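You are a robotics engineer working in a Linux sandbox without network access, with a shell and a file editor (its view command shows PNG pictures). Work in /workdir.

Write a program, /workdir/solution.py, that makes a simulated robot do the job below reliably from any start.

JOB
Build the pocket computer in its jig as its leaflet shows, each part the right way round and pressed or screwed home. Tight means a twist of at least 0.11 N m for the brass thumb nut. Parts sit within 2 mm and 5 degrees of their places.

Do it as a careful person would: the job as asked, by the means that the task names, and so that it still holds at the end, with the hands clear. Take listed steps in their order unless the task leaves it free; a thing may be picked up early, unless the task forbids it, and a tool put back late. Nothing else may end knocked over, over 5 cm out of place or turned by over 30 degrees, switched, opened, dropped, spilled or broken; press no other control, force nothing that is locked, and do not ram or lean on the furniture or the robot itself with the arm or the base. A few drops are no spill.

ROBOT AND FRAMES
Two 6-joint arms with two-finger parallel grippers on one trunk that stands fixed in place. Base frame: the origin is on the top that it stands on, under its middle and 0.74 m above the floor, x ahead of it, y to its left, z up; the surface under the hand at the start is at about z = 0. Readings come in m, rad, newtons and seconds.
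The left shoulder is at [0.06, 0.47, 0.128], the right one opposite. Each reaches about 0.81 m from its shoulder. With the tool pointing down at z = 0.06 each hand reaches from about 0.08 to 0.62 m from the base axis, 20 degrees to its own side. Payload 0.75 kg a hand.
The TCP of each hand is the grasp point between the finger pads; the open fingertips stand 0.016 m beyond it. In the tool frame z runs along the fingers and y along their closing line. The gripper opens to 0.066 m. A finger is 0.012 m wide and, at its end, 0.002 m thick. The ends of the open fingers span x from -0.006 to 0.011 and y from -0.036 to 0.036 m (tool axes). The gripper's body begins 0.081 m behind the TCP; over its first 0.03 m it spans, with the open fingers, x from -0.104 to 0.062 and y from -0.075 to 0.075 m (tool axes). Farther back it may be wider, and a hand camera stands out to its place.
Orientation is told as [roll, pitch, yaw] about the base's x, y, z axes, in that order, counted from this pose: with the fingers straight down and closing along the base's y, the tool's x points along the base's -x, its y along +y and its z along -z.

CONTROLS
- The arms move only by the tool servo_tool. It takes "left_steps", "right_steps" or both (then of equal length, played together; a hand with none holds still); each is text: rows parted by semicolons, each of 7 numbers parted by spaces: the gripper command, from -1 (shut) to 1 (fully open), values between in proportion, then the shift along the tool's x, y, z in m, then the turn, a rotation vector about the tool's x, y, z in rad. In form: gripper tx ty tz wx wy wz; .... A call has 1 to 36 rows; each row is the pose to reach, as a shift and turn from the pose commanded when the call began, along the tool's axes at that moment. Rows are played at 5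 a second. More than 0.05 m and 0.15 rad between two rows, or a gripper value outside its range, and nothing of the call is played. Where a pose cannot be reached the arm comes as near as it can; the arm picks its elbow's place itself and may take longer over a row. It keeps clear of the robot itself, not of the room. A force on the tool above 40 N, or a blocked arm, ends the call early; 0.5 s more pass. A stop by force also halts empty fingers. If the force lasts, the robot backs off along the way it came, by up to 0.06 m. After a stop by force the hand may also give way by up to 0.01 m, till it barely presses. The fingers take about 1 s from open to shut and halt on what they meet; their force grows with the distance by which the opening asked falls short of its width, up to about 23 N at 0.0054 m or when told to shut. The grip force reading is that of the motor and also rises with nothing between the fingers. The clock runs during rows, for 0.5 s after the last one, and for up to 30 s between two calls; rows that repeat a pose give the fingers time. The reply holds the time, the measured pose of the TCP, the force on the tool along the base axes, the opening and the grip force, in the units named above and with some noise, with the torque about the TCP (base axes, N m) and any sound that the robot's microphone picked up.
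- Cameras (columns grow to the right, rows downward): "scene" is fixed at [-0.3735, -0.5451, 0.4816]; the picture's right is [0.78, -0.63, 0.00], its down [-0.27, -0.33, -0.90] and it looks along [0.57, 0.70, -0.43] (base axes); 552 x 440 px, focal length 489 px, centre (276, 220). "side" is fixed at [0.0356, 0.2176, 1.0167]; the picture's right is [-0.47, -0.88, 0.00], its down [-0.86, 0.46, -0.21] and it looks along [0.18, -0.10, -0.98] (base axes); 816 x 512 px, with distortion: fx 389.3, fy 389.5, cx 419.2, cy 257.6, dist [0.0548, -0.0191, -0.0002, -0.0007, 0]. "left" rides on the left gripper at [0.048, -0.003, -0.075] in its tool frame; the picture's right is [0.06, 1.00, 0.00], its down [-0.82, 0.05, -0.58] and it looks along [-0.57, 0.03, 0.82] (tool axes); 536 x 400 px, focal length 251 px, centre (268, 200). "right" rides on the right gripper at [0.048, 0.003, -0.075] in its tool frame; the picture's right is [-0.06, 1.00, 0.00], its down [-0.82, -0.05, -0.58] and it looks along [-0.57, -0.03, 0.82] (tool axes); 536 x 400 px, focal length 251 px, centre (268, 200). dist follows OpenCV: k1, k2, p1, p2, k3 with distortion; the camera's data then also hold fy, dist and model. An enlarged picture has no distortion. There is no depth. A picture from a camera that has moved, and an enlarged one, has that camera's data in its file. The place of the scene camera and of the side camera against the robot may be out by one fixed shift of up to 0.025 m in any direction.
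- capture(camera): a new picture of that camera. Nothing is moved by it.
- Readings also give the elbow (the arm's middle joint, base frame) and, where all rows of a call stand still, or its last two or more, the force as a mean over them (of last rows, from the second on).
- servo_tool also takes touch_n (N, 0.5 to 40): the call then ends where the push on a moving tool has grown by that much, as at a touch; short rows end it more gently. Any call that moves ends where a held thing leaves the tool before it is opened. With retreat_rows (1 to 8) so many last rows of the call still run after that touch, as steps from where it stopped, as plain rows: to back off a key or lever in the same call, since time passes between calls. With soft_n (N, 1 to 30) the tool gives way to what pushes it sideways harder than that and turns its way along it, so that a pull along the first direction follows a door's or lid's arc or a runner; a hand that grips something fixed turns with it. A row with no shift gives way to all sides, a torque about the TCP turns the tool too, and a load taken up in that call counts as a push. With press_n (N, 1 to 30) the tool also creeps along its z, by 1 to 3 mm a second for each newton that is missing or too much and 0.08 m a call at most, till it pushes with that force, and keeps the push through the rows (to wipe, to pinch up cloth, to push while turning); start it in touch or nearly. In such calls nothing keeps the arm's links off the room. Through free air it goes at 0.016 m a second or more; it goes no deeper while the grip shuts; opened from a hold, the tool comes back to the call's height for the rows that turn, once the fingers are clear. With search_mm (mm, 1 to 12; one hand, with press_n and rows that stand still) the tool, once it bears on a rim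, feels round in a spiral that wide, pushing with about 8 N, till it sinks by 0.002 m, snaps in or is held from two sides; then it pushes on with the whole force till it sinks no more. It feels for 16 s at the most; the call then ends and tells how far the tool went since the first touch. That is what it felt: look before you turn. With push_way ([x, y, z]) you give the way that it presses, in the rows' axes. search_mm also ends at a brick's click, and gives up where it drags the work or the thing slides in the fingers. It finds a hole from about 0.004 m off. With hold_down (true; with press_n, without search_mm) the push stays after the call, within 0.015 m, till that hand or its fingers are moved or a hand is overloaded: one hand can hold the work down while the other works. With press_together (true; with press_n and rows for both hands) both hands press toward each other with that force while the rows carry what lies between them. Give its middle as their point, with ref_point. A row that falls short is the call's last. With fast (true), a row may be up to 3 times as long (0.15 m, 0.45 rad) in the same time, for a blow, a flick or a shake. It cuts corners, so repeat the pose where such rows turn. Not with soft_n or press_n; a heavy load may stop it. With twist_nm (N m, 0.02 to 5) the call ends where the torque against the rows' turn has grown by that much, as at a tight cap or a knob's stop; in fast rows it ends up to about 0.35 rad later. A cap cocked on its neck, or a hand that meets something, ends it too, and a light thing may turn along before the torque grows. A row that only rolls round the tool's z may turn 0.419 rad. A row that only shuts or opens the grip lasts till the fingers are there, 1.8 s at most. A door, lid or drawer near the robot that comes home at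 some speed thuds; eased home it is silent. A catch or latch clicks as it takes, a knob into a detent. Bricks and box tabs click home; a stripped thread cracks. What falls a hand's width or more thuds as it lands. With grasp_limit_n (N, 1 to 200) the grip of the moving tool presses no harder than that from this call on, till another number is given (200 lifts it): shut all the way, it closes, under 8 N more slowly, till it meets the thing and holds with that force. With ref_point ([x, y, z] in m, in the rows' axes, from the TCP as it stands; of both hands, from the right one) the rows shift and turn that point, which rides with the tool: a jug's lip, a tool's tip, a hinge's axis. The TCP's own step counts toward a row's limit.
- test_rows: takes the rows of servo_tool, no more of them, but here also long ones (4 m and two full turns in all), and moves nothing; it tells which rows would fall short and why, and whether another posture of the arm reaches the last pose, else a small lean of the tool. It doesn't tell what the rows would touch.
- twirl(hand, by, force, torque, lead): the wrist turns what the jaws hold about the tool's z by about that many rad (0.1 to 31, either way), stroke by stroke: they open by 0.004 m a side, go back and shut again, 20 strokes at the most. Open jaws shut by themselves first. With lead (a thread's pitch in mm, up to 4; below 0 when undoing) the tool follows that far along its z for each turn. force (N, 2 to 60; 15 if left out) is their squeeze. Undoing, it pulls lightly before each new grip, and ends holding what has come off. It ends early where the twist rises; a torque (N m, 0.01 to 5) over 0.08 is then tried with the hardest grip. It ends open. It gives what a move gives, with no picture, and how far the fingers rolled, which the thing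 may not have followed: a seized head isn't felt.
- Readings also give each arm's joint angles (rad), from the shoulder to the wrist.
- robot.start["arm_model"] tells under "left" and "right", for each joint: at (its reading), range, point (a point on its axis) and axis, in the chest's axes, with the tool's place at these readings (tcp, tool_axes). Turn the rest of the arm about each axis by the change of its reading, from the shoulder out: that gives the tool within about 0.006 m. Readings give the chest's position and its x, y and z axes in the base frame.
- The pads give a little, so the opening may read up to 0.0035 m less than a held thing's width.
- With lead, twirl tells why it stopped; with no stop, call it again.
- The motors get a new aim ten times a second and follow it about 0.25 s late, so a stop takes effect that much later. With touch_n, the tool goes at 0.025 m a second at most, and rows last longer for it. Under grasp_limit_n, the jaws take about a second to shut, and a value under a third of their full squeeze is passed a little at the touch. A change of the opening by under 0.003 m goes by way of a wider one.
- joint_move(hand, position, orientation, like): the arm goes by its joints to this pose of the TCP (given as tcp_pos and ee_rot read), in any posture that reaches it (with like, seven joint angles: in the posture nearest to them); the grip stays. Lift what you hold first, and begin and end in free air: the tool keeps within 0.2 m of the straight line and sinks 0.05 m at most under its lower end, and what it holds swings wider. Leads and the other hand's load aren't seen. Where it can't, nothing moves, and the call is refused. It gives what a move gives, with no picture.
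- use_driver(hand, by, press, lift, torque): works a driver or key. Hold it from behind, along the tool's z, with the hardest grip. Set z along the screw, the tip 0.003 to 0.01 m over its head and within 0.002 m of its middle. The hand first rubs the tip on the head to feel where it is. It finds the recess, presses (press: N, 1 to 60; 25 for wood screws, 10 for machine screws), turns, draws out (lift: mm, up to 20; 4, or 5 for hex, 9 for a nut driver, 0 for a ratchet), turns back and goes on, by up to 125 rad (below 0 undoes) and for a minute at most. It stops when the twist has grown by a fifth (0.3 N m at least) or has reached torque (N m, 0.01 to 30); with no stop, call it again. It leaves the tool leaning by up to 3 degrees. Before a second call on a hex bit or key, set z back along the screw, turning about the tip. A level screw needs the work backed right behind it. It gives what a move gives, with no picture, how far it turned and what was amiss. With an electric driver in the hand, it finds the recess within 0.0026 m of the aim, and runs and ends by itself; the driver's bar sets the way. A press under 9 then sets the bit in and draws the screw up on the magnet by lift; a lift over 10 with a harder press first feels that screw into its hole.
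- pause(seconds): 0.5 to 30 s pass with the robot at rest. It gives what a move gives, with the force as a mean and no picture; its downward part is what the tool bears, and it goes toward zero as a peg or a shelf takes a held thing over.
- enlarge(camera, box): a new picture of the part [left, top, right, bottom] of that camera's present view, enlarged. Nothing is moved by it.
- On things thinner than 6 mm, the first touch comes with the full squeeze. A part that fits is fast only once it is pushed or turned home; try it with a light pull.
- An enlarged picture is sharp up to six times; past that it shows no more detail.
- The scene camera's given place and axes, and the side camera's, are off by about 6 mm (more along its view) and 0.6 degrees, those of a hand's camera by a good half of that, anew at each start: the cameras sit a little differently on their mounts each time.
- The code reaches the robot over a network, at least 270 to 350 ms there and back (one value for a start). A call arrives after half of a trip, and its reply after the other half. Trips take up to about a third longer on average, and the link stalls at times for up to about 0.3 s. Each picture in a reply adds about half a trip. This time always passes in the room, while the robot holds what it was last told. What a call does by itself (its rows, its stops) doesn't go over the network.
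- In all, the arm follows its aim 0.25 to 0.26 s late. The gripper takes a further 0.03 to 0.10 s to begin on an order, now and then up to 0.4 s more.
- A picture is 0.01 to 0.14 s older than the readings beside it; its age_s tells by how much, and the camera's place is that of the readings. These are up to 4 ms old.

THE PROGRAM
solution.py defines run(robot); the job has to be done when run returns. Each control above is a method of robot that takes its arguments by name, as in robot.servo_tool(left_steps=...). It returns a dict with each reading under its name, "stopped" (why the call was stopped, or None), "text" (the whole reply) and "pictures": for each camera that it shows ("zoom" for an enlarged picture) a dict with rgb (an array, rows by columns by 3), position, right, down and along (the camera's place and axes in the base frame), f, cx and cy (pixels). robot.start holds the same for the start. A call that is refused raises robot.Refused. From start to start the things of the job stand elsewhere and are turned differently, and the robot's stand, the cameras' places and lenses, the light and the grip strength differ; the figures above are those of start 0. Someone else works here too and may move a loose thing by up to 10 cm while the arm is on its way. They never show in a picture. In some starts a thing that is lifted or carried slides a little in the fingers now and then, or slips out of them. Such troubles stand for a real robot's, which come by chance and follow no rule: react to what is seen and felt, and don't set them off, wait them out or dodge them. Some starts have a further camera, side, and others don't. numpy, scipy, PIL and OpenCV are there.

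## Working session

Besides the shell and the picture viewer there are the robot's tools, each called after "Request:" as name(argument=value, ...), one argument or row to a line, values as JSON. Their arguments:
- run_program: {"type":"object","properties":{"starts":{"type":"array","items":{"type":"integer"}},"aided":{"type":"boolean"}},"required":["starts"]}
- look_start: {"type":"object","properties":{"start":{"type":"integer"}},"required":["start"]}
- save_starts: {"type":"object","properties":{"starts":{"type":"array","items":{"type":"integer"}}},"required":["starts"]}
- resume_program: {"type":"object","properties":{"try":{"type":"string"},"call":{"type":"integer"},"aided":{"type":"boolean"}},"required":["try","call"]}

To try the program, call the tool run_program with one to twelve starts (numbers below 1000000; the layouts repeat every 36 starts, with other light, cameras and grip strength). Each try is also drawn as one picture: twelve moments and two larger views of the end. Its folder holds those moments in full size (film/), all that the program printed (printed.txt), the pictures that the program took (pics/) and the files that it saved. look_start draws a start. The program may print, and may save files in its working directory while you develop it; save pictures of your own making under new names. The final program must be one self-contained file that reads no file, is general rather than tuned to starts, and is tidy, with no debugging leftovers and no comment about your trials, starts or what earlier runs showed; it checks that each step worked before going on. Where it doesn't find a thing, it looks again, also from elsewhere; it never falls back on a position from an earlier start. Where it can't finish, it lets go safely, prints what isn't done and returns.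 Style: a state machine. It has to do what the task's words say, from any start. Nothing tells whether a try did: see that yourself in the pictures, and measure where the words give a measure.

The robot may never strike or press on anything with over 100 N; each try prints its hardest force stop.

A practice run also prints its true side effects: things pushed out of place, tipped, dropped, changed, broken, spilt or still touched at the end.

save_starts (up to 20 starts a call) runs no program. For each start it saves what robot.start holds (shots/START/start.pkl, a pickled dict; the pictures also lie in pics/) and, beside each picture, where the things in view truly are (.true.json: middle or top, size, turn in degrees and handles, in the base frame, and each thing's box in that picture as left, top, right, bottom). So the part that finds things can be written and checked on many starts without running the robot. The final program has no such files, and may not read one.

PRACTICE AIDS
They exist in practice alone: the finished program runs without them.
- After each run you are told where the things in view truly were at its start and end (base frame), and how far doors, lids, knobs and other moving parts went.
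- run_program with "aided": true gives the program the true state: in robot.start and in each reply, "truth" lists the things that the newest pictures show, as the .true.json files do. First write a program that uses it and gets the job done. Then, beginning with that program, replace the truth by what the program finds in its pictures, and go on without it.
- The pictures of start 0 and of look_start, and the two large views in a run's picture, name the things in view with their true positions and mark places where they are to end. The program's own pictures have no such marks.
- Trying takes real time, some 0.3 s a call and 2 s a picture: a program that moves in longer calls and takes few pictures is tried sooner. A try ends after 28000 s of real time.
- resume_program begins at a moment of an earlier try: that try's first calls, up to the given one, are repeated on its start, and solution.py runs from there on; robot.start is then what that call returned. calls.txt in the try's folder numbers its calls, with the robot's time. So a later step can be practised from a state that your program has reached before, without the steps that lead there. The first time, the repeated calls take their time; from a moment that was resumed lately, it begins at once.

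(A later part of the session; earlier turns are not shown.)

```bash
cd /workdir; cat dev/arm.py; cat dev/job.py
```

```text
from models import *
from vision import *

def note(*words): pass  # dev

# ---------------------------------------------------------------------------- arms

JOINTS = [0, 1, 3, 4, 5, 6]
ELBOW = 2               # its angle is small when the arm is stretched, and the hand is then unsteady
OPEN = 0.066
FINGERTIP = np.array([3.7, 0.0, 16.0]) * MM
STIFFNESS = np.array([43, 265, 227, 10, 37, 10.4])      # of the joints, in N m per rad


class Setback(Exception):
    """A step did not go as planned."""


class Blocked(Setback):
    """An arm could not get where it was sent."""


def nearest_rotation(matrix):
    left, _, right = np.linalg.svd(matrix)
    return left @ right


def camera_pose(picture):
    return pose(nearest_rotation(np.c_[picture["right"], picture["down"], picture["along"]]), picture["position"])


def reported_pose(reply, hand):
    rotation = Rotation.from_euler("xyz", reply[hand + "_ee_rot"]).as_matrix()
    return pose(rotation @ TOOL_DOWN, reply[hand + "_tcp_pos"])


class Chain:
    """The kinematics of one arm, as its motors tell them."""

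    def __init__(self, model, chest):
        self.rest, self.limits = np.array(model["at"])[JOINTS], np.array(model["range"])[JOINTS]
        self.points = np.array(model["point"])[JOINTS] + chest
        self.axes = np.array(model["axis"])[JOINTS]
        self.axes /= norm(self.axes, axis=1, keepdims=True)
        self.tool = pose(nearest_rotation(np.transpose(model["tool_axes"])), np.array(model["tcp"]) + chest)

    def forward(self, angles):
        """The tool's pose, and a point and the axis of each joint."""
        rotation, shift, points, axes = np.eye(3), np.zeros(3), [], []
        for point, axis, change in zip(self.points, self.axes, angles - self.rest):
            points.append(rotation @ point + shift)
            axes.append(rotation @ axis)
            rotation = rotation @ turn(axis * change)
            shift = points[-1] - rotation @ point
        return pose(rotation, shift) @ self.tool, np.array(points), np.array(axes)

    def solve(self, target, seed=None):
        """The joint angles for a pose, with the elbow up; None if it is out of reach."""
        if seed is None:
            wrist = apply(target @ inv(self.tool), self.points[4]) - self.points[0]
            wrist_at_rest = self.points[4] - self.points[0]
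            swing = wrap(math.atan2(wrist[1], wrist[0]) - math.atan2(wrist_at_rest[1], wrist_at_rest[0]))
            roll = wrap(yaw_of(target) - yaw_of(self.tool) - swing)
            seed = self.rest + np.r_[swing * np.sign(self.axes[0, 2]), 0, 0, 0, 0, roll * np.sign(self.axes[5, 2])]
        angles = np.array(seed, float)
        for _ in range(20):
            tool, points, axes = self.forward(angles)
            miss = np.r_[target[:3, 3] - tool[:3, 3], turn_vector(target[:3, :3] @ tool[:3, :3].T)]
            if abs(miss).max() < 1e-6:
                return np.r_[angles[:5], wrap(angles[5])]
            jacobian = np.c_[np.cross(axes, tool[:3, 3] - points), axes].T
            change = np.linalg.solve(jacobian.T @ jacobian + 1e-7 * np.eye(6), jacobian.T @ miss)
            angles += change * min(1.0, 0.5 / abs(change).max())
        return None


class Arm:
    """One arm with its camera. Poses are true ones in the base frame; postures are joint readings."""

    def __init__(self, robot, hand):
        self.robot, self.hand, self.side = robot, hand, 1 if hand == "left" else -1
        start = robot.start
        self.chain = Chain(start["arm_model"][hand], np.round(start["chest position"], 3))
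        self.given_mount = inv(reported_pose(start, hand)) @ camera_pose(start["pictures"][hand])
        self.errors = np.zeros(15)      # of the joints' zeros (6), the camera's mount (6) and the arm's foot (3)
        self.slack = np.array([[0, 0, 0, 0, 0, 0], [3.5, 11.5, 9, 2.5, 2, 5]]).T * 1e-3     # bias and friction
        self.slack_covariance = np.array([np.diag([0.3 * band, 0.2 * band]) ** 2 for band in self.slack[:, 1]])
        self.grip, self.command = 1.0, None
        self.clicked, self.catches = False, 0       # whether a catch was heard to shut; how many more shut than opened
        self.clockwise = np.sign(self.chain.axes[5] @ self.chain.tool[:3, 2])
        self.read(start)

    # -- where things are

    def tool(self, posture=None):
        posture = self.posture if posture is None else posture
        return pose(None, self.errors[12:]) @ self.chain.forward(posture + self.errors[:6])[0]

    def tip(self):
        return apply(self.tool(), FINGERTIP)

    def mount(self):
        return step_pose(self.errors[6:12]) @ self.given_mount

    def solve(self, target):
        """The posture that puts the tool at a pose; None if there is no comfortable one."""
        posture = self.reach(target)
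        if posture is None:
            return None
        low = np.maximum(self.chain.limits[:, 0] + 0.06, (-np.inf, -np.inf, 0.55, -1.2, 0.3, -np.inf))
        high = np.minimum(self.chain.limits[:, 1] - 0.06, (np.inf, np.inf, np.inf, 1.2, np.inf, np.inf))
        return posture if (posture > low).all() and (posture < high).all() else None

    def reach(self, target):
        """The posture that puts the tool at a pose, comfortable or not; None if there is none."""
        angles = self.chain.solve(pose(None, -self.errors[12:]) @ target)
        return None if angles is None else angles - self.errors[:6]

    def read(self, reply):
        self.reply = reply  # dev
        self.listen(reply)
        self.opening, self.twist = reply[self.hand + "_grip_width"], reply[self.hand + "_moment"][2]
        self.locate(reported_pose(reply, self.hand), np.array(reply[self.hand + "_joint angles"])[JOINTS])

    def listen(self, reply):
        sounds = str(reply.get("heard"))
        self.clicked |= "snap" in sounds
        self.catches += sounds.count("snap") - sounds.count("pop")
        note("HEARD", sounds) if "heard" in reply else None  # dev

    def locate(self, reported, near):
        posture = self.chain.solve(reported, near)
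        self.posture = near if posture is None else posture

    def look(self):
        reply = self.robot.capture(camera=self.hand)
        self.listen(reply)
        picture = reply["pictures"][self.hand]
        self.locate(camera_pose(picture) @ inv(self.given_mount), self.posture)
        view = View(picture, table_colour(picture["rgb"]))
        view.posture, view.place = self.posture, self.tool() @ self.mount()
        view.fingers = (finger_shape(self.opening), inv(self.mount()))
        return view

    def enlarge(self, view, points):
        """Adds to a picture a close-up of points that are given in the tool's frame."""
        pixels = view.project(apply(inv(self.mount()), points))
        size = view.size * np.clip((np.ptp(pixels, axis=0) / view.size).max(), 1 / 6, 1)
        corner = np.clip((pixels.min(0) + pixels.max(0) - size) / 2, 0, view.size - size)
        reply = self.robot.enlarge(camera=self.hand, box=np.r_[corner, corner + size].astype(int).tolist())
        self.listen(reply)
        view.close_ups.append(View(reply["pictures"]["zoom"], view.white))

    # -- moving

    def bias(self, posture):
        """What the command must be ahead of the posture for the joints to rest there."""
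        _, points, axes = self.chain.forward(posture)
        elbow, wrist = (points[[2, 4]] - points[1]) @ np.cross(axes[1], UP)
        return self.slack[:, 0] - np.array([0, 0.030 * (wrist + elbow), 0.032 * (wrist - elbow), 0, 0, 0])

    def order(self, control, **arguments):
        """Calls one of the robot's controls, which must run to its end."""
        try:
            reply = control(**arguments)
        except self.robot.Refused as refusal:
            self.command = None
            raise Blocked(f"a move of the {self.hand} arm was refused: {refusal}") from refusal
        self.read(reply)
        if reply["stopped"] or "out of reach" in reply["text"]:
            self.command = None
            reason = reply["stopped"] or f"the {self.hand} arm fell short of a pose"
            raise (Setback if "left the tool" in reason else Blocked)(reason)

    def commanded(self):
        """The pose that the arm is told to hold; where that is unknown, it is given a new one in free air."""
        if self.command is None:
            if self.tip()[2] < 0.1:
                with contextlib.suppress(Blocked):
                    self.send([np.r_[UP @ self.tool()[:3, :3] * height, 0, 0, 0] for height in (0.008, 0.016, 0.016)])
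            target = self.chain.forward(self.posture + self.bias(self.posture))[0]
            self.order(self.robot.joint_move, hand=self.hand, position=target[:3, 3].tolist(),
                       orientation=Rotation.from_matrix(target[:3, :3] @ TOOL_DOWN).as_euler("xyz").tolist(),
                       like=np.insert(self.posture, 2, 0).tolist())
            self.command = target
        return self.command

    def send(self, steps, **options):
        """Plays rows that are given from the present command on."""
        rows = ";".join(" ".join(f"{value:.6f}" for value in (self.grip, *step)) for step in steps)
        self.order(self.robot.servo_tool, **{self.hand + "_steps": rows}, **options)
        if self.command is not None:
            self.command = self.command @ step_pose(steps[-1])

    def play(self, commands):
        """Plays commands that are given as joint angles, with rows in between where they lie far apart."""
        poses = [self.commanded()]
        for command in commands:
            way = pose_step(inv(poses[-1]) @ self.chain.forward(command)[0])
            count = 1 + int(max(norm(way[:3]) / 0.048, norm(way[3:]) / 0.145))
            poses += [poses[-1] @ step_pose(way * (k + 1) / count) for k in range(count)]
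        for first in range(1, len(poses), 36):
            back = inv(self.command)
            self.send([pose_step(back @ each) for each in poses[first:first + 36]])

    def ask_opening(self, width):
        self.grip = float(np.clip(2 * width / OPEN - 1, -1, 1))

    def set_opening(self, width, **options):
        self.ask_opening(width)
        self.send(np.zeros((2, 6)), **options)

    def squeeze(self, force):
        self.set_opening(0, grasp_limit_n=force)

    def glide(self, waypoints, pace=1.0):
        """Moves through postures, leading each joint by its friction, and leaves the joints free of strain."""
        self.commanded()
        corners = [self.posture] + list(waypoints)
        path = np.vstack([np.linspace(a, b, 8, endpoint=False) for a, b in zip(corners, corners[1:])] + corners[-1:])
        tools = [self.chain.forward(posture)[0] for posture in path]
        steps = np.array([pose_step(inv(a) @ b) for a, b in zip(tools, tools[1:])])
        effort = np.r_[0, np.cumsum(np.maximum(norm(steps[:, :3], axis=1) / 0.04, norm(steps[:, 3:], axis=1) / 0.13))]
        speeds = [1.0]
        while sum(speeds) * pace < effort[-1]:
            count = len(speeds) + 1
            speeds = [min(1.0, 0.4 * (k + 1), 0.2 * 2.0 ** min(count - 1 - k, 3)) for k in range(count)]
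        marks = np.r_[0, np.cumsum(speeds)] / sum(speeds) * effort[-1]
        postures = np.array([np.interp(marks, effort, column) for column in path.T]).T
        commands, lean = [], np.zeros(6)
        for before, posture in zip(postures, postures[1:]):
            lean = np.where(abs(posture - before) > 1e-5, np.sign(posture - before), lean)
            commands.append(posture + self.bias(posture) + lean * self.slack[:, 1])
        self.play(commands + [commands[-1]] * 2 + [postures[-1] + self.bias(postures[-1])])
        self.learn(postures[-1] - self.posture, lean, abs(postures[-1] - postures[0]))

    def push(self, posture, force):
        """Bears down with a force from a posture. Where the work gives way, the shoulder alone follows it."""
        tool, points, axes = self.chain.forward(posture + self.errors[:6])
        torque = -force * np.cross(axes, apply(tool, FINGERTIP) - points)[:, 2]
        lean = np.sign(posture - self.posture) * (abs(posture - self.posture) > 1e-3)
        lean[1] = np.sign(force)
        self.play([posture + self.bias(posture) + lean * self.slack[:, 1] + torque / STIFFNESS] * 3)

    def relax(self):
        self.push(self.posture, 0)

    def swivel(self, change, pivot=0.0, **options):
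        """Turns the tool clockwise about its z or, slowly, about a line that lies `pivot` along its x."""
        count = 1 + int(abs(change) / (0.145 if pivot else 0.35))
        turns = [change * min(row / count, 1) for row in range(1, count + 3)]
        self.send([(pivot * (1 - math.cos(by)), -pivot * math.sin(by), 0, 0, 0, by) for by in turns], **options)

    def roll(self, angle):
        """Turns the wrist alone, to an angle that counts clockwise from the middle of its range."""
        self.swivel(angle - self.clockwise * self.chain.solve(self.commanded(), self.posture)[5])

    def learn(self, shortfall, lean, travel):
        """Updates each moved joint's bias and friction from how far it fell short."""
        for joint in np.flatnonzero(lean):
            covariance, band = self.slack_covariance[joint], self.slack[joint, 1]
            covariance += np.diag([(0.04 + min(travel[joint], 0.25)) * band, 0.02 * band]) ** 2
            effect = np.array([1.0, lean[joint]])
            noise = (2.5e-3 + min(0.02 * travel[joint], 3e-3)) ** 2
            gain = covariance @ effect / (effect @ covariance @ effect + noise)
            self.slack[joint] += gain * np.clip(shortfall[joint], -0.01, 0.01)
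            self.slack[joint, 1] = max(self.slack[joint, 1], 1e-3)
            covariance -= np.outer(gain, effect @ covariance)

    def trim(self, target, tilt=0.6 * DEG):
        """A posture that brings the fingertips to a pose, sparing waist and elbow if a slight tilt will do."""
        tool, points, axes = self.chain.forward(self.posture + self.errors[:6])
        tip = apply(tool, FINGERTIP)
        miss = np.r_[apply(target, FINGERTIP) - tip - self.errors[12:], turn_vector(target[:3, :3] @ tool[:3, :3].T)]
        jacobian = np.c_[np.cross(axes, tip - points), axes].T
        weight = np.array([1, 1, 1, 0.01, 0.01, 0.05])
        for free in ([1, 3, 4, 5], [0, 1, 3, 4, 5], [1, 2, 3, 4, 5], [0, 1, 2, 3, 4, 5]):
            change = np.zeros(6)
            change[free] = np.linalg.lstsq(jacobian[:, free] * weight[:, None], miss * weight, rcond=None)[0]
            if norm((miss - jacobian @ change)[3:5]) < tilt:
                break
        return self.posture + change * (abs(change) * norm(jacobian[:3], axis=0) + 0.06 * abs(change) > 0.08 * MM)
from enum import Enum, auto

from handling import *

# ---------------------------------------------------------------------------- the job

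SETBACKS_ALLOWED = 9        # for each part


class State(Enum):
    CALIBRATE = auto()
    SURVEY = auto()
    NEXT_PART = auto()
    FIND = auto()
    PLAN = auto()
    TAKE = auto()
    RELAY = auto()
    INSERT = auto()
    SCREW = auto()
    PRESS = auto()
    INSPECT = auto()
    RECOVER = auto()
    GIVE_UP = auto()
    FINISH = auto()
    DONE = auto()


class Job(Handler):
    """The state machine. Each state is a method that gives the next state or raises a Setback."""

    def __init__(self, robot):
        super().__init__(robot)
        self.views, self.surveys, self.setbacks, self.trouble = [], 0, 0, None

    def run(self, state=State.CALIBRATE):
        while state is not State.DONE:
            note("STATE", state, self.part and self.part.name)
            try:
                state = getattr(self, "on_" + state.name.lower())()
            except Setback as setback:
                note("SETBACK", setback)
                self.setbacks, self.trouble = self.setbacks + 1, self.trouble if state is State.GIVE_UP else setback
                if state is State.FINISH:
                    state = State.DONE
                elif state is State.GIVE_UP:
                    state = State.FINISH
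                else:
                    state = State.RECOVER if self.setbacks <= SETBACKS_ALLOWED else State.GIVE_UP
        missing = [part.name for part in self.parts if part.built_in is None]
        print(f"Not done: {', '.join(missing)} ({self.trouble})." if missing else "All parts are built in.")
        for doubt in self.doubts:
            print(f"Not sure: {doubt}.")

    def on_calibrate(self):
        for arm in self.arms:
            self.arm = arm
            self.learn_arm(arm)
            self.views += self.survey(arm)
        self.find_leaflet(self.views)
        self.jig_surveyed = self.jig.place
        self.take_stock()
        return State.NEXT_PART

    def on_survey(self):
        self.surveys += 1
        self.views = [view for arm in self.arms for view in self.survey(arm, self.surveys)]
        self.take_stock()
        if self.part.place is None:
            raise Setback(f"the {self.part.name} was not found")
        return State.PLAN

    def take_stock(self):
        """Finds all loose parts in the survey's pictures, the large ones first."""
        loose = [part for part in self.parts if part.built_in is None]
        for part in loose:
            part.place = None
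        for part in sorted(loose, key=lambda part: -part.pattern.radius):
            self.discover(part, self.views)

    def on_next_part(self):
        self.part, self.setbacks = next((part for part in self.parts if part.built_in is None), None), 0
        if self.part is None:
            return State.FINISH
        for arm in self.arms:
            arm.catches = 0
        return State.SURVEY if self.part.place is None else State.PLAN

    def on_find(self):
        """Looks for the part round where it was last known, from two heights."""
        part, last = self.part, self.part.place
        if last is None:
            return State.SURVEY
        part.place = None
        arms = sorted(self.arms, key=lambda arm: norm(last[:2, 3] - arm.chain.points[0, :2]))
        for arm, distance, yaw in ((arms[0], 0.22, 0), (arms[0], 0.33, 0), (arms[1], 0.26, 60 * DEG)):
            self.arm = arm
            view = self.look_at(arm, last[:3, 3] * (1, 1, 0), distance, yaw)
            if view is None:
                continue
            fallen_first = norm(last[:2, 3] - self.jig.place[:2, 3]) < 0.12
            searches = [lambda: self.discover(part, [view]), lambda: self.discover_fallen(part, view, last)]
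            if any(search() for search in (searches[::-1] if fallen_first else searches)):
                return State.PLAN
        part.not_at.append(last[:2, 3])
        return State.SURVEY

    def on_plan(self):
        self.jig.place = self.jig_surveyed
        self.move = self.plan(self.part, self.views)
        if self.move.relay:
            self.arm = self.move.arm
            view = self.look_at(self.arm, self.move.target[:3, 3], 0.3)
            self.move = self.plan(self.part, self.views if view is None else [view])
        self.arm = self.move.arm
        note("plan", self.arm.hand, self.move.hold.tilt, self.move.cost, self.move.relay, self.move.source[:3, 3] / MM, self.move.target[:3, 3] / MM)
        if not self.move.relay:
            self.rehearse()
            if self.on_stud(self.part):
                return State.SCREW
        return State.TAKE

    def on_take(self):
        self.approach()
        self.grip()
        return State.RELAY if self.move.relay else State.INSERT

    def on_relay(self):
        self.set_down(self.move.target)
        self.setbacks += 0.5
        return State.PLAN if self.setbacks <= SETBACKS_ALLOWED else State.GIVE_UP

    def on_insert(self):
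        self.insert()
        self.let_go()
        return State.PLAN if self.part.fastening == THREAD else State.PRESS

    def on_screw(self):
        self.screw()
        return State.PRESS

    def on_press(self):
        """Presses on the part if its catch has not shut, and on the parts in reach if one was heard to open."""
        part = self.part
        if part.fastening == SNAP and not self.arm.clicked and not self.press_home(part):
            raise Setback(f"the catch of the {part.name} does not shut")
        placed = [other for other in self.built() + [part] if other.presses]
        suspects = sorted((other for other in placed if not any(lid.covers(other) for lid in placed)),
                          key=lambda other: (norm(other.seat[:2, 3] - part.seat[:2, 3]), other.seat[2, 3]))
        for suspect in suspects + suspects[:1]:
            if self.open_catches() > 0:
                self.press_home(suspect)
        if self.open_catches() > 0:
            self.doubts.append(f"a catch was heard to open while the {part.name} went in, and not to shut again")
        return State.INSPECT

    def on_inspect(self):
        self.inspect()
        return State.NEXT_PART

    def on_recover(self):
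        if isinstance(self.trouble, Blocked) and self.move is not None:
            self.move.hold.cost += 10
        self.empty_hand()
        if self.jig_surveyed is None:
            return State.CALIBRATE
        self.jig.place = self.jig_surveyed
        return State.FIND

    def empty_hand(self):
        """Puts down what the hand still holds, and takes the hand out of the work."""
        arm = self.arm
        arm.order(arm.robot.pause, seconds=0.5)
        if self.in_hand is not None and self.holding() and not arm.clicked and not self.entered(self.held_place()):
            spots = self.free_spots(self.part, self.views, arm, arm)
            spot = next((spot for _, spot in spots if self.take_cost(arm, self.part, self.move.hold, spot) < 1), None)
            if spot is not None:
                self.set_down(spot)
                return
            self.lower(arm.tool() @ flat_pose(0, 0, arm.tip()[2]))
        if self.in_hand is not None:
            self.part.place, self.in_hand = self.held_place(), None
        arm.set_opening(arm.opening + 0.007)
        self.withdraw()

    def on_give_up(self):
        self.empty_hand()
        return State.FINISH

    def on_finish(self):
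        for arm in self.arms:
            if arm.tool()[1, 3] * arm.side < 0.34:
                self.park(arm)
        return State.DONE


def run(robot):
    Job(robot).run()
```

```bash
cd /workdir; cat dev/harness.py dev/ed.py show.sh; cat dev/e4.py dev/e7.py; ls runs | tail -30; df -h . | tail -1
```

```text
"""dev only: logging, overlays, checkpoints"""
import copy,sys,os,pickle,time,glob,traceback
from base import Log
from job import *
from tools import draw,save
np.set_printoptions(precision=2,suppress=True,linewidth=200)
class H:
    out=None; robot=None; B=None; n=0; pics=True; ck=(State.PLAN,State.INSERT,State.SCREW,State.RECOVER)
def fmt(w):
    if isinstance(w,Arm):
        r=w.reply; return f"F{np.array(r.get(w.hand+'_mean force',r[w.hand+'_force'])).round(0)} Mz {r[w.hand+'_moment'][2]} w{w.opening/MM:.1f}"
    if isinstance(w,Fit): return f"[{getattr(w,'score',0):.2f} s{w.support:.2f} n{w.count} l{getattr(w,'like',0):.2f} v{getattr(w,'shown',0):.2f} f{getattr(w,'facing',0):.1f}]"
    if isinstance(w,(float,np.floating)): return f'{w:.2f}'
    return str(w)
def note(*words):
    words=list(words); tag=''
    if len(words)>2 and isinstance(words[-2],View):
        what=words.pop(); view=words.pop()
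        if H.pics:
            if isinstance(what,Part): f=[w for w in words if isinstance(w,Fit)][-1]; what=(what.shape,f.place,H.B.scenery(view,what))
            H.n+=1; tag=f' o{H.n:03d}'; os.makedirs('ov',exist_ok=True)
            cv2.imwrite(f'ov/{H.n:03d}.jpg',draw(view,[what[:2]],2,what[2])[:,:,::-1],[1,88])
    if words[0]=='STATE' and words[1] in H.ck: checkpoint(words[1])
    print(f'#{len(H.robot.log)-1+H.base}',*map(fmt,words),tag,file=H.out,flush=True)
def say(arm,tag=''):
    r=arm.reply; h=arm.hand
    note(tag,'F',np.array(r.get(h+'_mean force',r[h+'_force'])),'M',np.array(r[h+'_moment']),'w',arm.opening/MM,'|',r['stopped'],'|',extra(r))
def extra(r):
    return ' / '.join(l for l in r['text'].split('\n') if l and not l.startswith(('left_','right_','time_s','chest')))
def truth(name=None):
    for c in H.robot.log[::-1]:
        T=c[2].get('truth')
        if T: break
    else: return
    if isinstance(T,dict): T=T.get('things',T)
    note('truth',[(t['name'][-8:],t["centre"],t["foot_top_z"],t["yaw"],t['tilt']) for t in T if t['name']==name])
def checkpoint(state):
    B=H.B; views=B.views
    for a in B.arms: a.robot=None
    os.makedirs('ck',exist_ok=True); n=len(H.robot.log)-1+H.base
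    if views and getattr(H,'saved',None) is not views:
        H.saved=views; H.vfile=os.path.abspath(f'ck/views{n}.pkl'); 
        small=[]
        for v in views:
            w=copy.copy(v); w.rgb=v.rgb.astype(np.float16); w.image=None; small.append(w)
        pickle.dump(small,open(H.vfile,'wb'))
    B.views=getattr(H,'vfile',None); cls=B.__class__; B.__class__=Job
    pickle.dump((n,state,B),open(f'ck/{n}.pkl','wb'))
    B.views=views; B.__class__=cls
    for a in B.arms: a.robot=H.robot
def play(robot,cls=Job,prepare=None):
    """fresh start, or the state checkpointed at the moment resumed"""
    H.robot=robot=Log(robot); H.out=open('out.txt','w'); H.base=0
    for m in list(sys.modules.values()):
        if getattr(m,'note',None) is not None and '/workdir/dev' in (getattr(m,'__file__','') or '') and m.__name__!='harness': m.note=note
    try:
        if not os.path.exists('/workdir/resume.txt'): B,state=cls(robot),State.CALIBRATE
        else:
            H.base,state,B=pickle.load(open(open('/workdir/resume.txt').read().strip(),'rb'))
            B.__class__=cls; H.vfile=B.views; B.views=H.saved=pickle.load(open(B.views,'rb'))
            for v in B.views: v.rgb=v.rgb.astype(np.float32); v.image=v.rgb@OPPONENT.T
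            for a in B.arms: a.robot=robot; a.__dict__.setdefault('clicked',False); a.__dict__.setdefault('catches',0)
            for p,q in zip([B.shell]+B.parts,kit()):
                for k,v in q.__dict__.items():
                    if k not in('place','doubt','built_in','base'): setattr(p,k,v)
            B.rebuild(); B.feet=[(foot_shape(), flat_pose(*a.chain.points[0, :2])) for a in B.arms]
            for a in B.arms:
                q=a.posture; a.read(robot.start)
                if abs(q-a.posture).max()>.03: a.command=None; note('resume mismatch',a.hand,q,a.posture)
        H.B=B
        if prepare: state=prepare(B,state) or state
        B.run(state)
    except Exception: note(traceback.format_exc()); print('CRASH')
    finally: note('END cpu',time.process_time()); H.robot.save(); H.out.close()
def sub(f,*pairs):
    s=open(f).read()
    for a,b in zip(pairs[::2],pairs[1::2]):
        assert s.count(a)==1,(f,a,s.count(a))
        s=s.replace(a,b)
    open(f,'w').write(s)
def between(f,a,b,new):
    s=open(f).read(); i=s.index(a); j=s.index(b,i) if b else len(s); open(f,'w').write(s[:i]+new+s[j:])
#!/bin/bash
# show.sh run pattern
cat /workdir/runs/$1/out.txt | tr -s ' ' | sed -E 's/(left|right) joints allow a turn[^]]*\]( \/ )?//; s/\| None \|//' | grep -E "$2" | cut -c1-${3:-220}
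import pickle,sys,glob,numpy as np,re
for d in sorted(glob.glob('/workdir/runs/'+sys.argv[1])):
    L=pickle.load(open(d+'/log.pkl','rb')); ev=[]; out=open(d+'/out.txt').read()
    marks=[int(m) for m in re.findall(r'#(\d+) STATE State.SCREW',out)]
    if not marks: continue
    print('==',d.split('/')[-1]); line=''; last=None; gf=0
    for i,c in enumerate(L):
        if i<marks[0]: continue
        a=c[1] if isinstance(c[1],dict) else {}; r=c[2]; h='left' if 'left' in str(a) else 'right'
        if i in marks: print(line); line=' '; last=None
        if c[0]=='servo_tool' and h+'_steps' in a and h+'_grip_width' in r:
            row=[float(x) for x in a[h+'_steps'].split(';')[-1].split()]
            if row[0]==-1 and abs(row[6])>.3:
                p=np.array(r[h+'_tcp_pos']); tag='H' if 'twist_nm' in a else 'f' if row[6]<.5 else 'l'
                q0=next(L[k][2][h+'_joint angles'] for k in range(i-1,0,-1) if h+'_joint angles' in L[k][2])
                line+=f" {tag}{'!' if 'torque' in (r['stopped'] or '') else 'X' if r['stopped'] else ''}{np.degrees(abs(r[h+'_joint angles'][6]-q0[6])):.0f}"+(f"/g{r[h+'_grasp_force']:.0f}/M{r[h+'_moment'][2]}" if tag!='l' else ''); last=p
        T=r.get('truth')
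        if T and last is not None and c[0]=='capture':
            T=T.get('things',T) if isinstance(T,dict) else T
            n=[t for t in T if 'nut' in t['name'] and np.hypot(*(np.array(t['centre'][:2])-last[:2]))<.03]
            if n: line+=f" [{n[0]['yaw']:.0f}]"; last=None
    print(line)
import pickle,sys,glob,numpy as np,re
for pat in sys.argv[1:]:
  for d in sorted(glob.glob('/workdir/runs/'+pat)):
    L=pickle.load(open(d+'/log.pkl','rb'))
    y0=None
    for which in (0,1):
        tot=0; last=None; pend=0; first=None; marks=[]; gf=0; lg=0; hard=False; stall=None
        for i,c in enumerate(L):
            a=c[1] if isinstance(c[1],dict) else {}; r=c[2]; h='left' if 'left' in str(a) else 'right'
            T=r.get('truth'); 
            if isinstance(T,dict): T=T.get('things',T)
            if T and y0 is None:
                s=[t for t in T if t['name']=='back shell']
                if s: y0=s[0]['centre'][1]
            if y0 is None: continue
            P=np.array([.245,y0+(.062,-.048)[which]])
            if c[0]=='servo_tool' and h+'_steps' in a and h+'_grip_width' in r:
                row=[float(x) for x in a[h+'_steps'].split(';')[-1].split()]
                if row[0]==-1 and abs(row[6])>.3 and np.hypot(*(np.array(r[h+'_tcp_pos'][:2])-P))<.03 and last is not None and r[h+'_tcp_pos'][2]<.065:
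                    q0=next(L[k][2] for k in range(i-1,0,-1) if h+'_joint angles' in L[k][2])
                    pend+=np.degrees(abs(r[h+'_joint angles'][6]-q0[h+'_joint angles'][6])); g=q0[h+'_grasp_force']
                    if g>15:
                        if not hard: stall=(tot,lg,ro)
                        hard=True; gf=g
                    else: lg=g; ro=bool(r['stopped'])
            if T and c[0]=='capture':
                n=[t for t in T if 'nut' in t['name'] and np.hypot(*(np.array(t['centre'][:2])-P))<.012 and t['centre'][2]<.05]
                if n:
                    y=n[0]['yaw']
                    if last is not None:
                        dy=(last-y)%360
                        if dy>pend+15: dy-=360
                        tot+=dy; pend=0
                    else: first=(y,n[0]['centre'][2])
                    last=y
        if stall: print(d.split('/')[-1],which,first,'stall',stall,'final',tot,'yaw',last,'grip',gf)
023_start10
023_start13
023_start27
023_start28
023_start3
023_start32
023_start33
023_start34
023_start35
024_start33
025_start0
025_start12
025_start16
025_start25
025_start28
025_start32
025_start33
025_start34
025_start6
025_start68
026_start16
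026_start33
026_start34
026_start41
026_start43
026_start44
026_start45
026_start47
026_start50
026_start6
/dev/vda        252G   11G   71G  13% /
```

```bash
cd /workdir; for r in runs/026_*; do echo == $r; ./show.sh $(basename $r) 'PROBE|stroke stopped True|stroke True' 200; done; ls runs/026_start6
```

```text
== runs/026_start16
#422 stroke stopped True -2.02 F[0. 0. 0.] Mz -0.23 w13.1 stopped in row 6 (left hand): the torque grew by the amount asked; the commanded pose is now the measured one 
#437 stroke stopped True -2.63 F[ 1. -2. 2.] Mz -0.16 w13.1 stopped in row 3 (left hand): the torque grew by the amount asked; the commanded pose is now the measured one 
#441 PROBE standard [-112.0] [([0.244, 0.0, 0.02], 0)] F[ 0. -1. 1.] Mz -0.01 w25.3 
#455 PROBE slow turned 57 [-113.0] [([0.244, 0.0, 0.021], 0)] F[-1. 2. -0.] Mz 0.21 w13.4 
#467 PROBE slow turned 57 [-114.0] [([0.244, 0.0, 0.021], 0)] F[-3. 6. -0.] Mz 0.21 w13.4 
#479 PROBE fast turned 50 [-115.0] [([0.244, 0.0, 0.02], 0)] F[-1. 4. 0.] Mz 0.26 w13.1 
#492 PROBE fast turned 50 [-115.0] [([0.244, 0.0, 0.021], 0)] F[-1. 4. -0.] Mz 0.28 w12.9 
#625 stroke stopped True -1.99 F[ 0. 4. -0.] Mz -0.13 w13.1 stopped in row 6 (right hand): the torque grew by the amount asked; the commanded pose is now the measured one 
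#639 stroke True F[-2. -3. 0.] Mz 0.16 w13.8 
#649 stroke stopped True -1.96 F[0. 1. 1.] Mz -0.18 w13.1 stopped in row 6 (right hand): the torque grew by the amount asked; the commanded pose is now the measured one 
#653 PROBE standard [113.0] [([0.245, -0.001, 0.02], 0)] F[ 1. 2. -0.] Mz 0.04 w24.5 
#666 PROBE fast turned 50 [113.0] [([0.245, -0.001, 0.02], 0)] F[-4. -6. 0.] Mz 0.27 w13.4 
#677 PROBE fast turned 50 [112.0] [([0.245, -0.001, 0.02], 0)] F[-3. -6. 0.] Mz 0.27 w13.4 
#689 PROBE slow turned 57 [111.0] [([0.245, -0.001, 0.021], 0)] F[-3. -4. 0.] Mz 0.18 w13.8 
#702 PROBE slow turned 57 [111.0] [([0.245, -0.001, 0.021], 0)] F[-2. -4. 0.] Mz 0.17 w13.8 
== runs/026_start33
#458 stroke stopped True -2.36 F[ 2. -1. -0.] Mz -0.2 w13.0 stopped in row 3 (left hand): the torque grew by the amount asked; the commanded pose is now the measured one 
#473 stroke stopped True -2.27 F[ 2. -2. 2.] Mz -0.09 w13.2 stopped in row 4 (left hand): the torque grew by the amount asked; the commanded pose is now the measured one 
#477 PROBE standard [-47.0] [([0.244, 0.001, 0.02], 0)] F[-2. 6. -1.] Mz 0.09 w24.7 
#491 PROBE slow turned 31 the torque grew by the amount [-48.0] [([0.245, 0.001, 0.02], 0)] F[ 0. -1. 1.] Mz -0.1 w13.2 
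#505 PROBE slow turned 57 [-48.0] [([0.244, 0.001, 0.02], 0)] F[-2. 6. 0.] Mz 0.18 w13.4 
#515 PROBE fast turned 50 [-49.0] [([0.244, 0.001, 0.02], 0)] F[-2. 5. 0.] Mz 0.18 w13.9 
#526 PROBE fast turned 50 [-49.0] [([0.244, 0.001, 0.021], 0)] F[-1. 4. 0.] Mz 0.25 w13.9 
#647 stroke stopped True -2.23 F[1. 3. 2.] Mz -0.08 w13.0 stopped in row 4 (right hand): the torque grew by the amount asked; the commanded pose is now the measured one 
#663 stroke stopped True -2.17 F[1. 2. 2.] Mz -0.13 w13.0 stopped in row 6 (right hand): the torque grew by the amount asked; the commanded pose is now the measured one 
#667 PROBE standard [-100.0] [([0.244, 0.0, 0.02], 0)] F[-1. -3. -1.] Mz 0.06 w24.7 
#681 PROBE fast turned 50 [-101.0] [([0.244, 0.0, 0.02], 0)] F[-2. -3. 1.] Mz 0.15 w13.9 
#694 PROBE fast turned 50 [-101.0] [([0.244, 0.0, 0.02], 0)] F[-3. -3. 1.] Mz 0.16 w13.9 
#707 PROBE slow turned 36 the torque grew by the amount [-101.0] [([0.245, 0.0, 0.02], 0)] F[0. 1. 2.] Mz -0.05 w13.2 
#720 PROBE slow turned 34 the torque grew by the amount [-102.0] [([0.245, 0.0, 0.02], 0)] F[-2. -1. 0.] Mz -0.1 w13.2 
== runs/026_start34
#535 stroke stopped True -2.44 F[-0. 2. 1.] Mz -0.14 w12.9 stopped in row 3 (left hand): the torque grew by the amount asked; the commanded pose is now the measured one 
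#548 stroke stopped True -2.22 F[ 0. -1. 1.] Mz -0.1 w13.2 stopped in row 5 (left hand): the torque grew by the amount asked; the commanded pose is now the measured one 
#552 PROBE standard [92.0] [([0.244, 0.051, 0.02], 0)] F[-0. 2. -2.] Mz 0.07 w25.5 
#566 PROBE slow turned 27 the torque grew by the amount [92.0] [([0.244, 0.051, 0.02], 0)] F[-1. 3. 0.] Mz -0.05 w13.2 
#579 PROBE slow turned 29 the torque grew by the amount [91.0] [([0.244, 0.051, 0.02], 0)] F[ 1. -2. 2.] Mz -0.11 w13.2 
#593 PROBE fast turned 50 [91.0] [([0.244, 0.051, 0.021], 0)] F[ 1. -0. 0.] Mz 0.16 w13.7 
#606 PROBE fast turned 50 [90.0] [([0.244, 0.051, 0.021], 0)] F[-1. 5. 0.] Mz 0.21 w13.7 
#754 stroke stopped True -1.92 F[-0. -0. -1.] Mz -0.14 w12.9 stopped in row 7 (left hand): the torque grew by the amount asked; the commanded pose is now the measured one 
#769 stroke stopped True -2.62 F[ 0. -0. -0.] Mz -0.11 w13.2 stopped in row 3 (left hand): the torque grew by the amount asked; the commanded pose is now the measured one 
#773 PROBE standard [154.0] [([0.244, 0.05, 0.02], 0)] F[-1. 4. -1.] Mz 0.07 w25.5 
#785 PROBE fast turned 50 [153.0] [([0.244, 0.05, 0.021], 0)] F[-1. 7. 0.] Mz 0.26 w12.9 
#798 PROBE fast turned 50 [152.0] [([0.244, 0.05, 0.021], 1)] F[-2. 4. -0.] Mz 0.23 w12.9 
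#810 PROBE slow turned 8 the torque grew by the amount [152.0] [([0.244, 0.05, 0.02], 0)] F[1. 0. 1.] Mz -0.1 w13.2 
#824 PROBE slow turned 10 the torque grew by the amount [152.0] [([0.244, 0.05, 0.02], 0)] F[-0. 1. 1.] Mz -0.03 w13.2 
== runs/026_start41
#460 stroke stopped True -2.37 F[-1. 3. -0.] Mz -0.1 w13.0 stopped in row 3 (left hand): the torque grew by the amount asked; the commanded pose is now the measured one 
#473 stroke stopped True -2.25 F[-0. 3. -1.] Mz -0.16 w13.0 stopped in row 5 (left hand): the torque grew by the amount asked; the commanded pose is now the measured one 
#477 PROBE standard [132.0] [([0.244, 0.001, 0.02], 0)] F[-1. 1. -0.] Mz 0.05 w25.6 
#491 PROBE slow turned 27 the torque grew by the amount [132.0] [([0.244, 0.001, 0.02], 0)] F[ 0. -0. 1.] Mz -0.16 w13.0 
#505 PROBE slow turned 29 the torque grew by the amount [131.0] [([0.244, 0.001, 0.021], 0)] F[-2. 4. 0.] Mz 0.01 w12.8 
#519 PROBE fast turned 50 [130.0] [([0.244, 0.001, 0.021], 0)] F[-2. 6. 0.] Mz 0.25 w13.7 
#532 PROBE fast turned 49 [129.0] [([0.244, 0.001, 0.021], 0)] F[-1. 3. -0.] Mz 0.29 w13.7 
#656 stroke stopped True -2.44 F[-3. -5. 1.] Mz -0.25 w12.8 stopped in row 3 (right hand): the torque grew by the amount asked; the commanded pose is now the measured one 
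#672 stroke stopped True -2.20 F[0. 1. 2.] Mz -0.17 w13.0 stopped in row 5 (right hand): the torque grew by the amount asked; the commanded pose is now the measured one 
#676 PROBE standard [-145.0] [([0.244, 0.001, 0.02], 0)] F[-0. -0. -1.] Mz -0.03 w25.6 
#688 PROBE fast turned 49 [-147.0] [([0.244, 0.001, 0.02], 0)] F[-1. -2. -0.] Mz 0.31 w13.7 
#699 PROBE fast turned 50 [-147.0] [([0.245, 0.0, 0.021], 0)] F[-4. -7. 0.] Mz 0.29 w13.7 
#712 PROBE slow turned 33 the torque grew by the amount [-148.0] [([0.245, 0.001, 0.02], 0)] F[2. 5. 3.] Mz -0.17 w13.0 
#728 PROBE slow turned 33 the torque grew by the amount [-148.0] [([0.245, 0.001, 0.02], 0)] F[2. 5. 2.] Mz -0.18 w13.0 
== runs/026_start43
#475 stroke True F[-1. 2. 0.] Mz 0.14 w13.1 
#486 stroke stopped True -2.49 F[-0. -1. -1.] Mz -0.15 w13.0 stopped in row 3 (left hand): the torque grew by the amount asked; the commanded pose is now the measured one 
#501 stroke stopped True -2.42 F[-1. 1. 1.] Mz -0.15 w13.1 stopped in row 3 (left hand): the torque grew by the amount asked; the commanded pose is now the measured one 
#505 PROBE standard [101.0] [([0.244, 0.0, 0.02], 0)] F[-1. 4. -1.] Mz 0.04 w25.0 
#520 PROBE slow turned 21 the torque grew by the amount [100.0] [([0.245, 0.0, 0.02], 0)] F[ 0. -0. 0.] Mz -0.11 w13.4 
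#533 PROBE slow turned 57 [100.0] [([0.244, 0.0, 0.021], 0)] F[-0. 2. -0.] Mz 0.2 w12.8 
#545 PROBE fast turned 50 [99.0] [([0.244, 0.0, 0.021], 0)] F[-1. 6. -0.] Mz 0.11 w13.0 
#558 PROBE fast turned 50 [99.0] [([0.244, 0.0, 0.021], 0)] F[-0. 2. 0.] Mz 0.17 w13.0 
#693 stroke stopped True -2.32 F[1. 3. 2.] Mz -0.09 w13.0 stopped in row 4 (right hand): the torque grew by the amount asked; the commanded pose is now the measured one 
#708 stroke stopped True -2.19 F[ 0. -1. 1.] Mz -0.14 w13.1 stopped in row 5 (right hand): the torque grew by the amount asked; the commanded pose is now the measured one 
#712 PROBE standard [-50.0] [([0.245, -0.001, 0.02], 0)] F[-2. -4. -1.] Mz 0.09 w25.4 
#724 PROBE fast turned 50 [-51.0] [([0.245, -0.001, 0.02], 0)] F[-4. -7. -0.] Mz 0.24 w13.8 
#733 PROBE fast turned 50 [-51.0] [([0.245, -0.001, 0.02], 0)] F[-2. -1. -1.] Mz 0.16 w13.8 
#745 PROBE slow turned 30 the torque grew by the amount [-51.0] [([0.245, -0.001, 0.02], 0)] F[ 0. -2. 1.] Mz -0.09 w13.1 
#758 PROBE slow turned 32 the torque grew by the amount [-51.0] [([0.245, -0.001, 0.02], 0)] F[1. 2. 2.] Mz -0.15 w13.1 
== runs/026_start44
#500 stroke stopped True -2.04 F[ 1. -2. 2.] Mz -0.14 w13.0 stopped in row 6 (left hand): the torque grew by the amount asked; the commanded pose is now the measured one 
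#517 stroke True F[-2. 6. 0.] Mz 0.21 w13.8 
#528 stroke stopped True -1.91 F[ 1. -2. 2.] Mz -0.1 w13.0 stopped in row 8 (left hand): the torque grew by the amount asked; the commanded pose is now the measured one 
#532 PROBE standard [-20.0] [([0.244, 0.0, 0.02], 0)] F[-1. 2. -0.] Mz 0.1 w25.5 
#544 PROBE slow turned 46 the torque grew by the amount [-21.0] [([0.244, 0.0, 0.02], 0)] F[ 2. -2. 1.] Mz -0.08 w13.0 
#557 PROBE slow turned 57 [-22.0] [([0.244, 0.0, 0.021], 0)] F[-2. 5. -0.] Mz 0.22 w13.5 
#568 PROBE fast turned 50 [-22.0] [([0.244, 0.0, 0.021], 0)] F[-1. 4. 0.] Mz 0.3 w13.3 
#579 PROBE fast turned 50 [-23.0] [([0.244, 0.0, 0.021], 0)] F[-2. 5. 0.] Mz 0.32 w13.3 
#718 stroke stopped True -2.59 F[1. 1. 0.] Mz -0.22 w13.0 stopped in row 3 (right hand): the torque grew by the amount asked; the commanded pose is now the measured one 
#733 stroke stopped True -2.48 F[1. 3. 0.] Mz -0.12 w13.0 stopped in row 3 (right hand): the torque grew by the amount asked; the commanded pose is now the measured one 
#737 PROBE standard [53.0] [([0.245, 0.0, 0.02], 0)] F[1. 2. 0.] Mz 0.03 w25.5 
#752 PROBE fast turned 50 [52.0] [([0.245, -0.001, 0.021], 0)] F[-4. -8. 1.] Mz 0.07 w13.0 
#764 PROBE fast turned 50 [51.0] [([0.244, -0.001, 0.02], 0)] F[-3. -6. 0.] Mz 0.03 w13.0 
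#774 PROBE slow turned 16 the torque grew by the amount [51.0] [([0.245, 0.0, 0.02], 0)] F[-1. -0. -1.] Mz -0.15 w13.0 
#789 PROBE slow turned 16 the torque grew by the amount [51.0] [([0.245, 0.0, 0.02], 0)] F[1. 3. 1.] Mz -0.09 w13.0 
== runs/026_start45
#429 stroke stopped True -2.23 F[ 1. -3. 1.] Mz -0.13 w12.9 stopped in row 4 (left hand): the torque grew by the amount asked; the commanded pose is now the measured one 
#444 stroke stopped True -2.62 F[ 1. -2. 1.] Mz -0.09 w13.5 stopped in row 3 (left hand): the torque grew by the amount asked; the commanded pose is now the measured one 
#448 PROBE standard [33.0] [([0.244, 0.0, 0.02], 0)] F[-2. 4. -1.] Mz -0.1 w24.8 
#461 PROBE slow turned 46 the torque grew by the amount [32.0] [([0.244, 0.0, 0.02], 0)] F[ 2. -2. 0.] Mz -0.07 w12.9 
#476 PROBE slow turned 5 the torque grew by the amount [32.0] [([0.244, 0.0, 0.02], 0)] F[-0. -0. 0.] Mz -0.09 w13.7 
#490 PROBE fast turned 50 [32.0] [([0.244, 0.0, 0.021], 0)] F[-0. 5. -0.] Mz 0.26 w13.1 
#501 PROBE fast turned 50 [31.0] [([0.244, 0.0, 0.021], 1)] F[-1. 6. -2.] Mz 0.21 w13.0 
#631 stroke stopped True -1.73 F[-2. -8. -0.] Mz -0.14 w13.0 stopped in row 9 (right hand): the torque grew by the amount asked; the commanded pose is now the measured one 
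#648 stroke stopped True -2.46 F[1. 3. 1.] Mz -0.08 w13.0 stopped in row 4 (right hand): the torque grew by the amount asked; the commanded pose is now the measured one 
#652 PROBE standard [144.0] [([0.244, 0.0, 0.02], 0)] F[-3. -8. -1.] Mz 0.06 w25.4 
#666 PROBE fast turned 50 [143.0] [([0.244, 0.0, 0.021], 0)] F[ -3. -10. 0.] Mz 0.08 w13.0 
#675 PROBE fast turned 50 [144.0] [([0.244, -0.001, 0.021], 0)] F[-4. -9. -2.] Mz 0.06 w13.0 
#685 PROBE slow turned 15 the torque grew by the amount [143.0] [([0.244, 0.0, 0.02], 0)] F[2. 3. 1.] Mz -0.11 w13.0 
#698 PROBE slow turned 15 the torque grew by the amount [143.0] [([0.245, 0.0, 0.02], 0)] F[1. 2. 1.] Mz -0.14 w13.0 
== runs/026_start47
#461 stroke stopped True -2.25 F[ 1. -3. 1.] Mz -0.23 w13.0 stopped in row 4 (left hand): the torque grew by the amount asked; the commanded pose is now the measured one 
#478 stroke stopped True -1.92 F[-1. 1. 0.] Mz -0.1 w13.0 stopped in row 8 (left hand): the torque grew by the amount asked; the commanded pose is now the measured one 
#494 stroke stopped True -2.62 F[-1. 1. -1.] Mz -0.05 w13.3 stopped in row 3 (left hand): the torque grew by the amount asked; the commanded pose is now the measured one 
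#498 PROBE standard [31.0] [([0.244, 0.0, 0.02], 0)] F[-0. 2. 0.] Mz 0.05 w24.7 
#513 PROBE slow turned 57 [31.0] [([0.244, 0.0, 0.022], 1)] F[-1. 5. -1.] Mz 0.16 w13.3 
#525 PROBE slow turned 57 [30.0] [([0.244, 0.0, 0.021], 0)] F[-1. 7. -0.] Mz 0.2 w13.3 
#537 PROBE fast turned 50 [29.0] [([0.244, 0.0, 0.021], 0)] F[ 1. 3. -1.] Mz 0.32 w12.7 
#549 PROBE fast turned 50 [29.0] [([0.244, 0.0, 0.021], 0)] F[-1. 8. -1.] Mz 0.28 w13.0 
#679 stroke stopped True -2.26 F[-0. -2. 0.] Mz -0.21 w13.0 stopped in row 4 (right hand): the torque grew by the amount asked; the commanded pose is now the measured one 
#694 stroke stopped True -2.64 F[-1. -2. 0.] Mz -0.13 w13.5 stopped in row 3 (right hand): the torque grew by the amount asked; the commanded pose is now the measured one 
#698 PROBE standard [-107.0] [([0.245, -0.001, 0.02], 0)] F[-2. -6. -0.] Mz 0.05 w25.0 
#712 PROBE fast turned 50 [-109.0] [([0.245, -0.001, 0.02], 0)] F[-3. -6. -0.] Mz 0.29 w13.5 
#722 PROBE fast turned 50 [-110.0] [([0.245, -0.001, 0.02], 0)] F[-4. -8. -1.] Mz 0.34 w13.3 
#734 PROBE slow turned 3 the torque grew by the amount [-110.0] [([0.245, -0.001, 0.02], 0)] F[-0. -2. 0.] Mz -0.11 w13.3 
#749 PROBE slow turned 4 the torque grew by the amount [-110.0] [([0.245, -0.001, 0.02], 0)] F[-1. -2. 0.] Mz -0.16 w13.5 
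== runs/026_start50
#429 stroke stopped True -1.93 F[-0. 0. 1.] Mz -0.18 w12.9 stopped in row 7 (left hand): the torque grew by the amount asked; the commanded pose is now the measured one 
#443 stroke stopped True -2.53 F[ 0. -3. 1.] Mz -0.18 w12.9 stopped in row 3 (left hand): the torque grew by the amount asked; the commanded pose is now the measured one 
#447 PROBE standard [97.0] [([0.195, 0.0, 0.02], 0)] F[-2. 5. -0.] Mz 0.04 w25.4 
#458 PROBE slow turned 11 the torque grew by the amount [97.0] [([0.195, 0.0, 0.02], 0)] F[-1. -0. 0.] Mz -0.13 w12.9 
#472 PROBE slow turned 13 the torque grew by the amount [97.0] [([0.195, 0.0, 0.02], 0)] F[ 1. -2. 1.] Mz -0.17 w12.9 
#484 PROBE fast turned 50 [96.0] [([0.194, 0.0, 0.021], 0)] F[-0. 4. -0.] Mz 0.12 w12.9 
#495 PROBE fast turned 51 [96.0] [([0.194, 0.0, 0.021], 0)] F[1. 2. 0.] Mz 0.11 w12.9 
#621 stroke stopped True -2.44 F[-2. -4. -1.] Mz -0.24 w12.9 stopped in row 3 (right hand): the torque grew by the amount asked; the commanded pose is now the measured one 
#636 stroke stopped True -2.65 F[0. 2. 1.] Mz -0.16 w13.5 stopped in row 2 (right hand): the torque grew by the amount asked; the commanded pose is now the measured one 
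#640 PROBE standard [169.0] [([0.195, -0.001, 0.02], 0)] F[ 1. 1. -0.] Mz 0.03 w24.8 
#653 PROBE fast turned 50 [167.0] [([0.195, -0.001, 0.02], 0)] F[-2. -5. -0.] Mz 0.32 w13.5 
#664 PROBE fast turned 50 [166.0] [([0.195, -0.001, 0.02], 0)] F[-3. -7. 1.] Mz 0.33 w13.5 
#678 PROBE slow turned 41 the torque grew by the amount [166.0] [([0.195, 0.0, 0.02], 0)] F[0. 2. 1.] Mz -0.16 w12.9 
#691 PROBE slow turned 3 the torque grew by the amount [166.0] [([0.195, 0.0, 0.02], 0)] F[1. 2. 1.] Mz -0.13 w13.5 
== runs/026_start6
#463 stroke stopped True -2.13 F[-1. 3. 1.] Mz -0.17 w13.0 stopped in row 6 (left hand): the torque grew by the amount asked; the commanded pose is now the measured one 
#478 stroke stopped True -2.01 F[ 2. -3. 1.] Mz -0.17 w13.0 stopped in row 7 (left hand): the torque grew by the amount asked; the commanded pose is now the measured one 
#482 PROBE standard [171.0] [([0.244, 0.0, 0.02], 0)] F[-2. 5. -1.] Mz 0.1 w25.1 
#495 PROBE slow turned 40 the torque grew by the amount [170.0] [([0.244, 0.0, 0.021], 0)] F[-1. 2. -0.] Mz -0.08 w13.0 
#509 PROBE slow turned 41 the torque grew by the amount [170.0] [([0.244, 0.0, 0.021], 0)] F[1. 2. 0.] Mz 0.0 w13.3 
#524 PROBE fast turned 50 [170.0] [([0.244, 0.0, 0.021], 0)] F[-1. 4. 0.] Mz 0.27 w13.6 
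#537 PROBE fast turned 50 [169.0] [([0.244, 0.0, 0.021], 1)] F[-1. 5. 0.] Mz 0.23 w13.3 
#682 stroke stopped True -2.37 F[0. 0. 1.] Mz -0.16 w13.0 stopped in row 3 (right hand): the torque grew by the amount asked; the commanded pose is now the measured one 
#699 stroke stopped True -2.20 F[ 1. 0. -0.] Mz -0.11 w13.0 stopped in row 6 (right hand): the torque grew by the amount asked; the commanded pose is now the measured one 
#703 PROBE standard [-144.0] [([0.244, -0.001, 0.02], 0)] F[-1. -4. -1.] Mz 0.06 w24.5 
#717 PROBE fast turned 50 [-145.0] [([0.244, -0.001, 0.02], 0)] F[-3. -7. -0.] Mz 0.16 w13.9 
#727 PROBE fast turned 50 [-145.0] [([0.244, -0.001, 0.021], 0)] F[-4. -8. 0.] Mz 0.18 w13.9 
#741 PROBE slow turned 57 [-146.0] [([0.244, -0.001, 0.02], 0)] F[-2. -4. -0.] Mz 0.19 w13.6 
#753 PROBE slow turned 32 the torque grew by the amount [-146.0] [([0.244, -0.001, 0.02], 0)] F[1. 1. 1.] Mz -0.13 w13.0 
calls.txt
ck
film.png
out.txt
ov
printed.txt
solution.py
```

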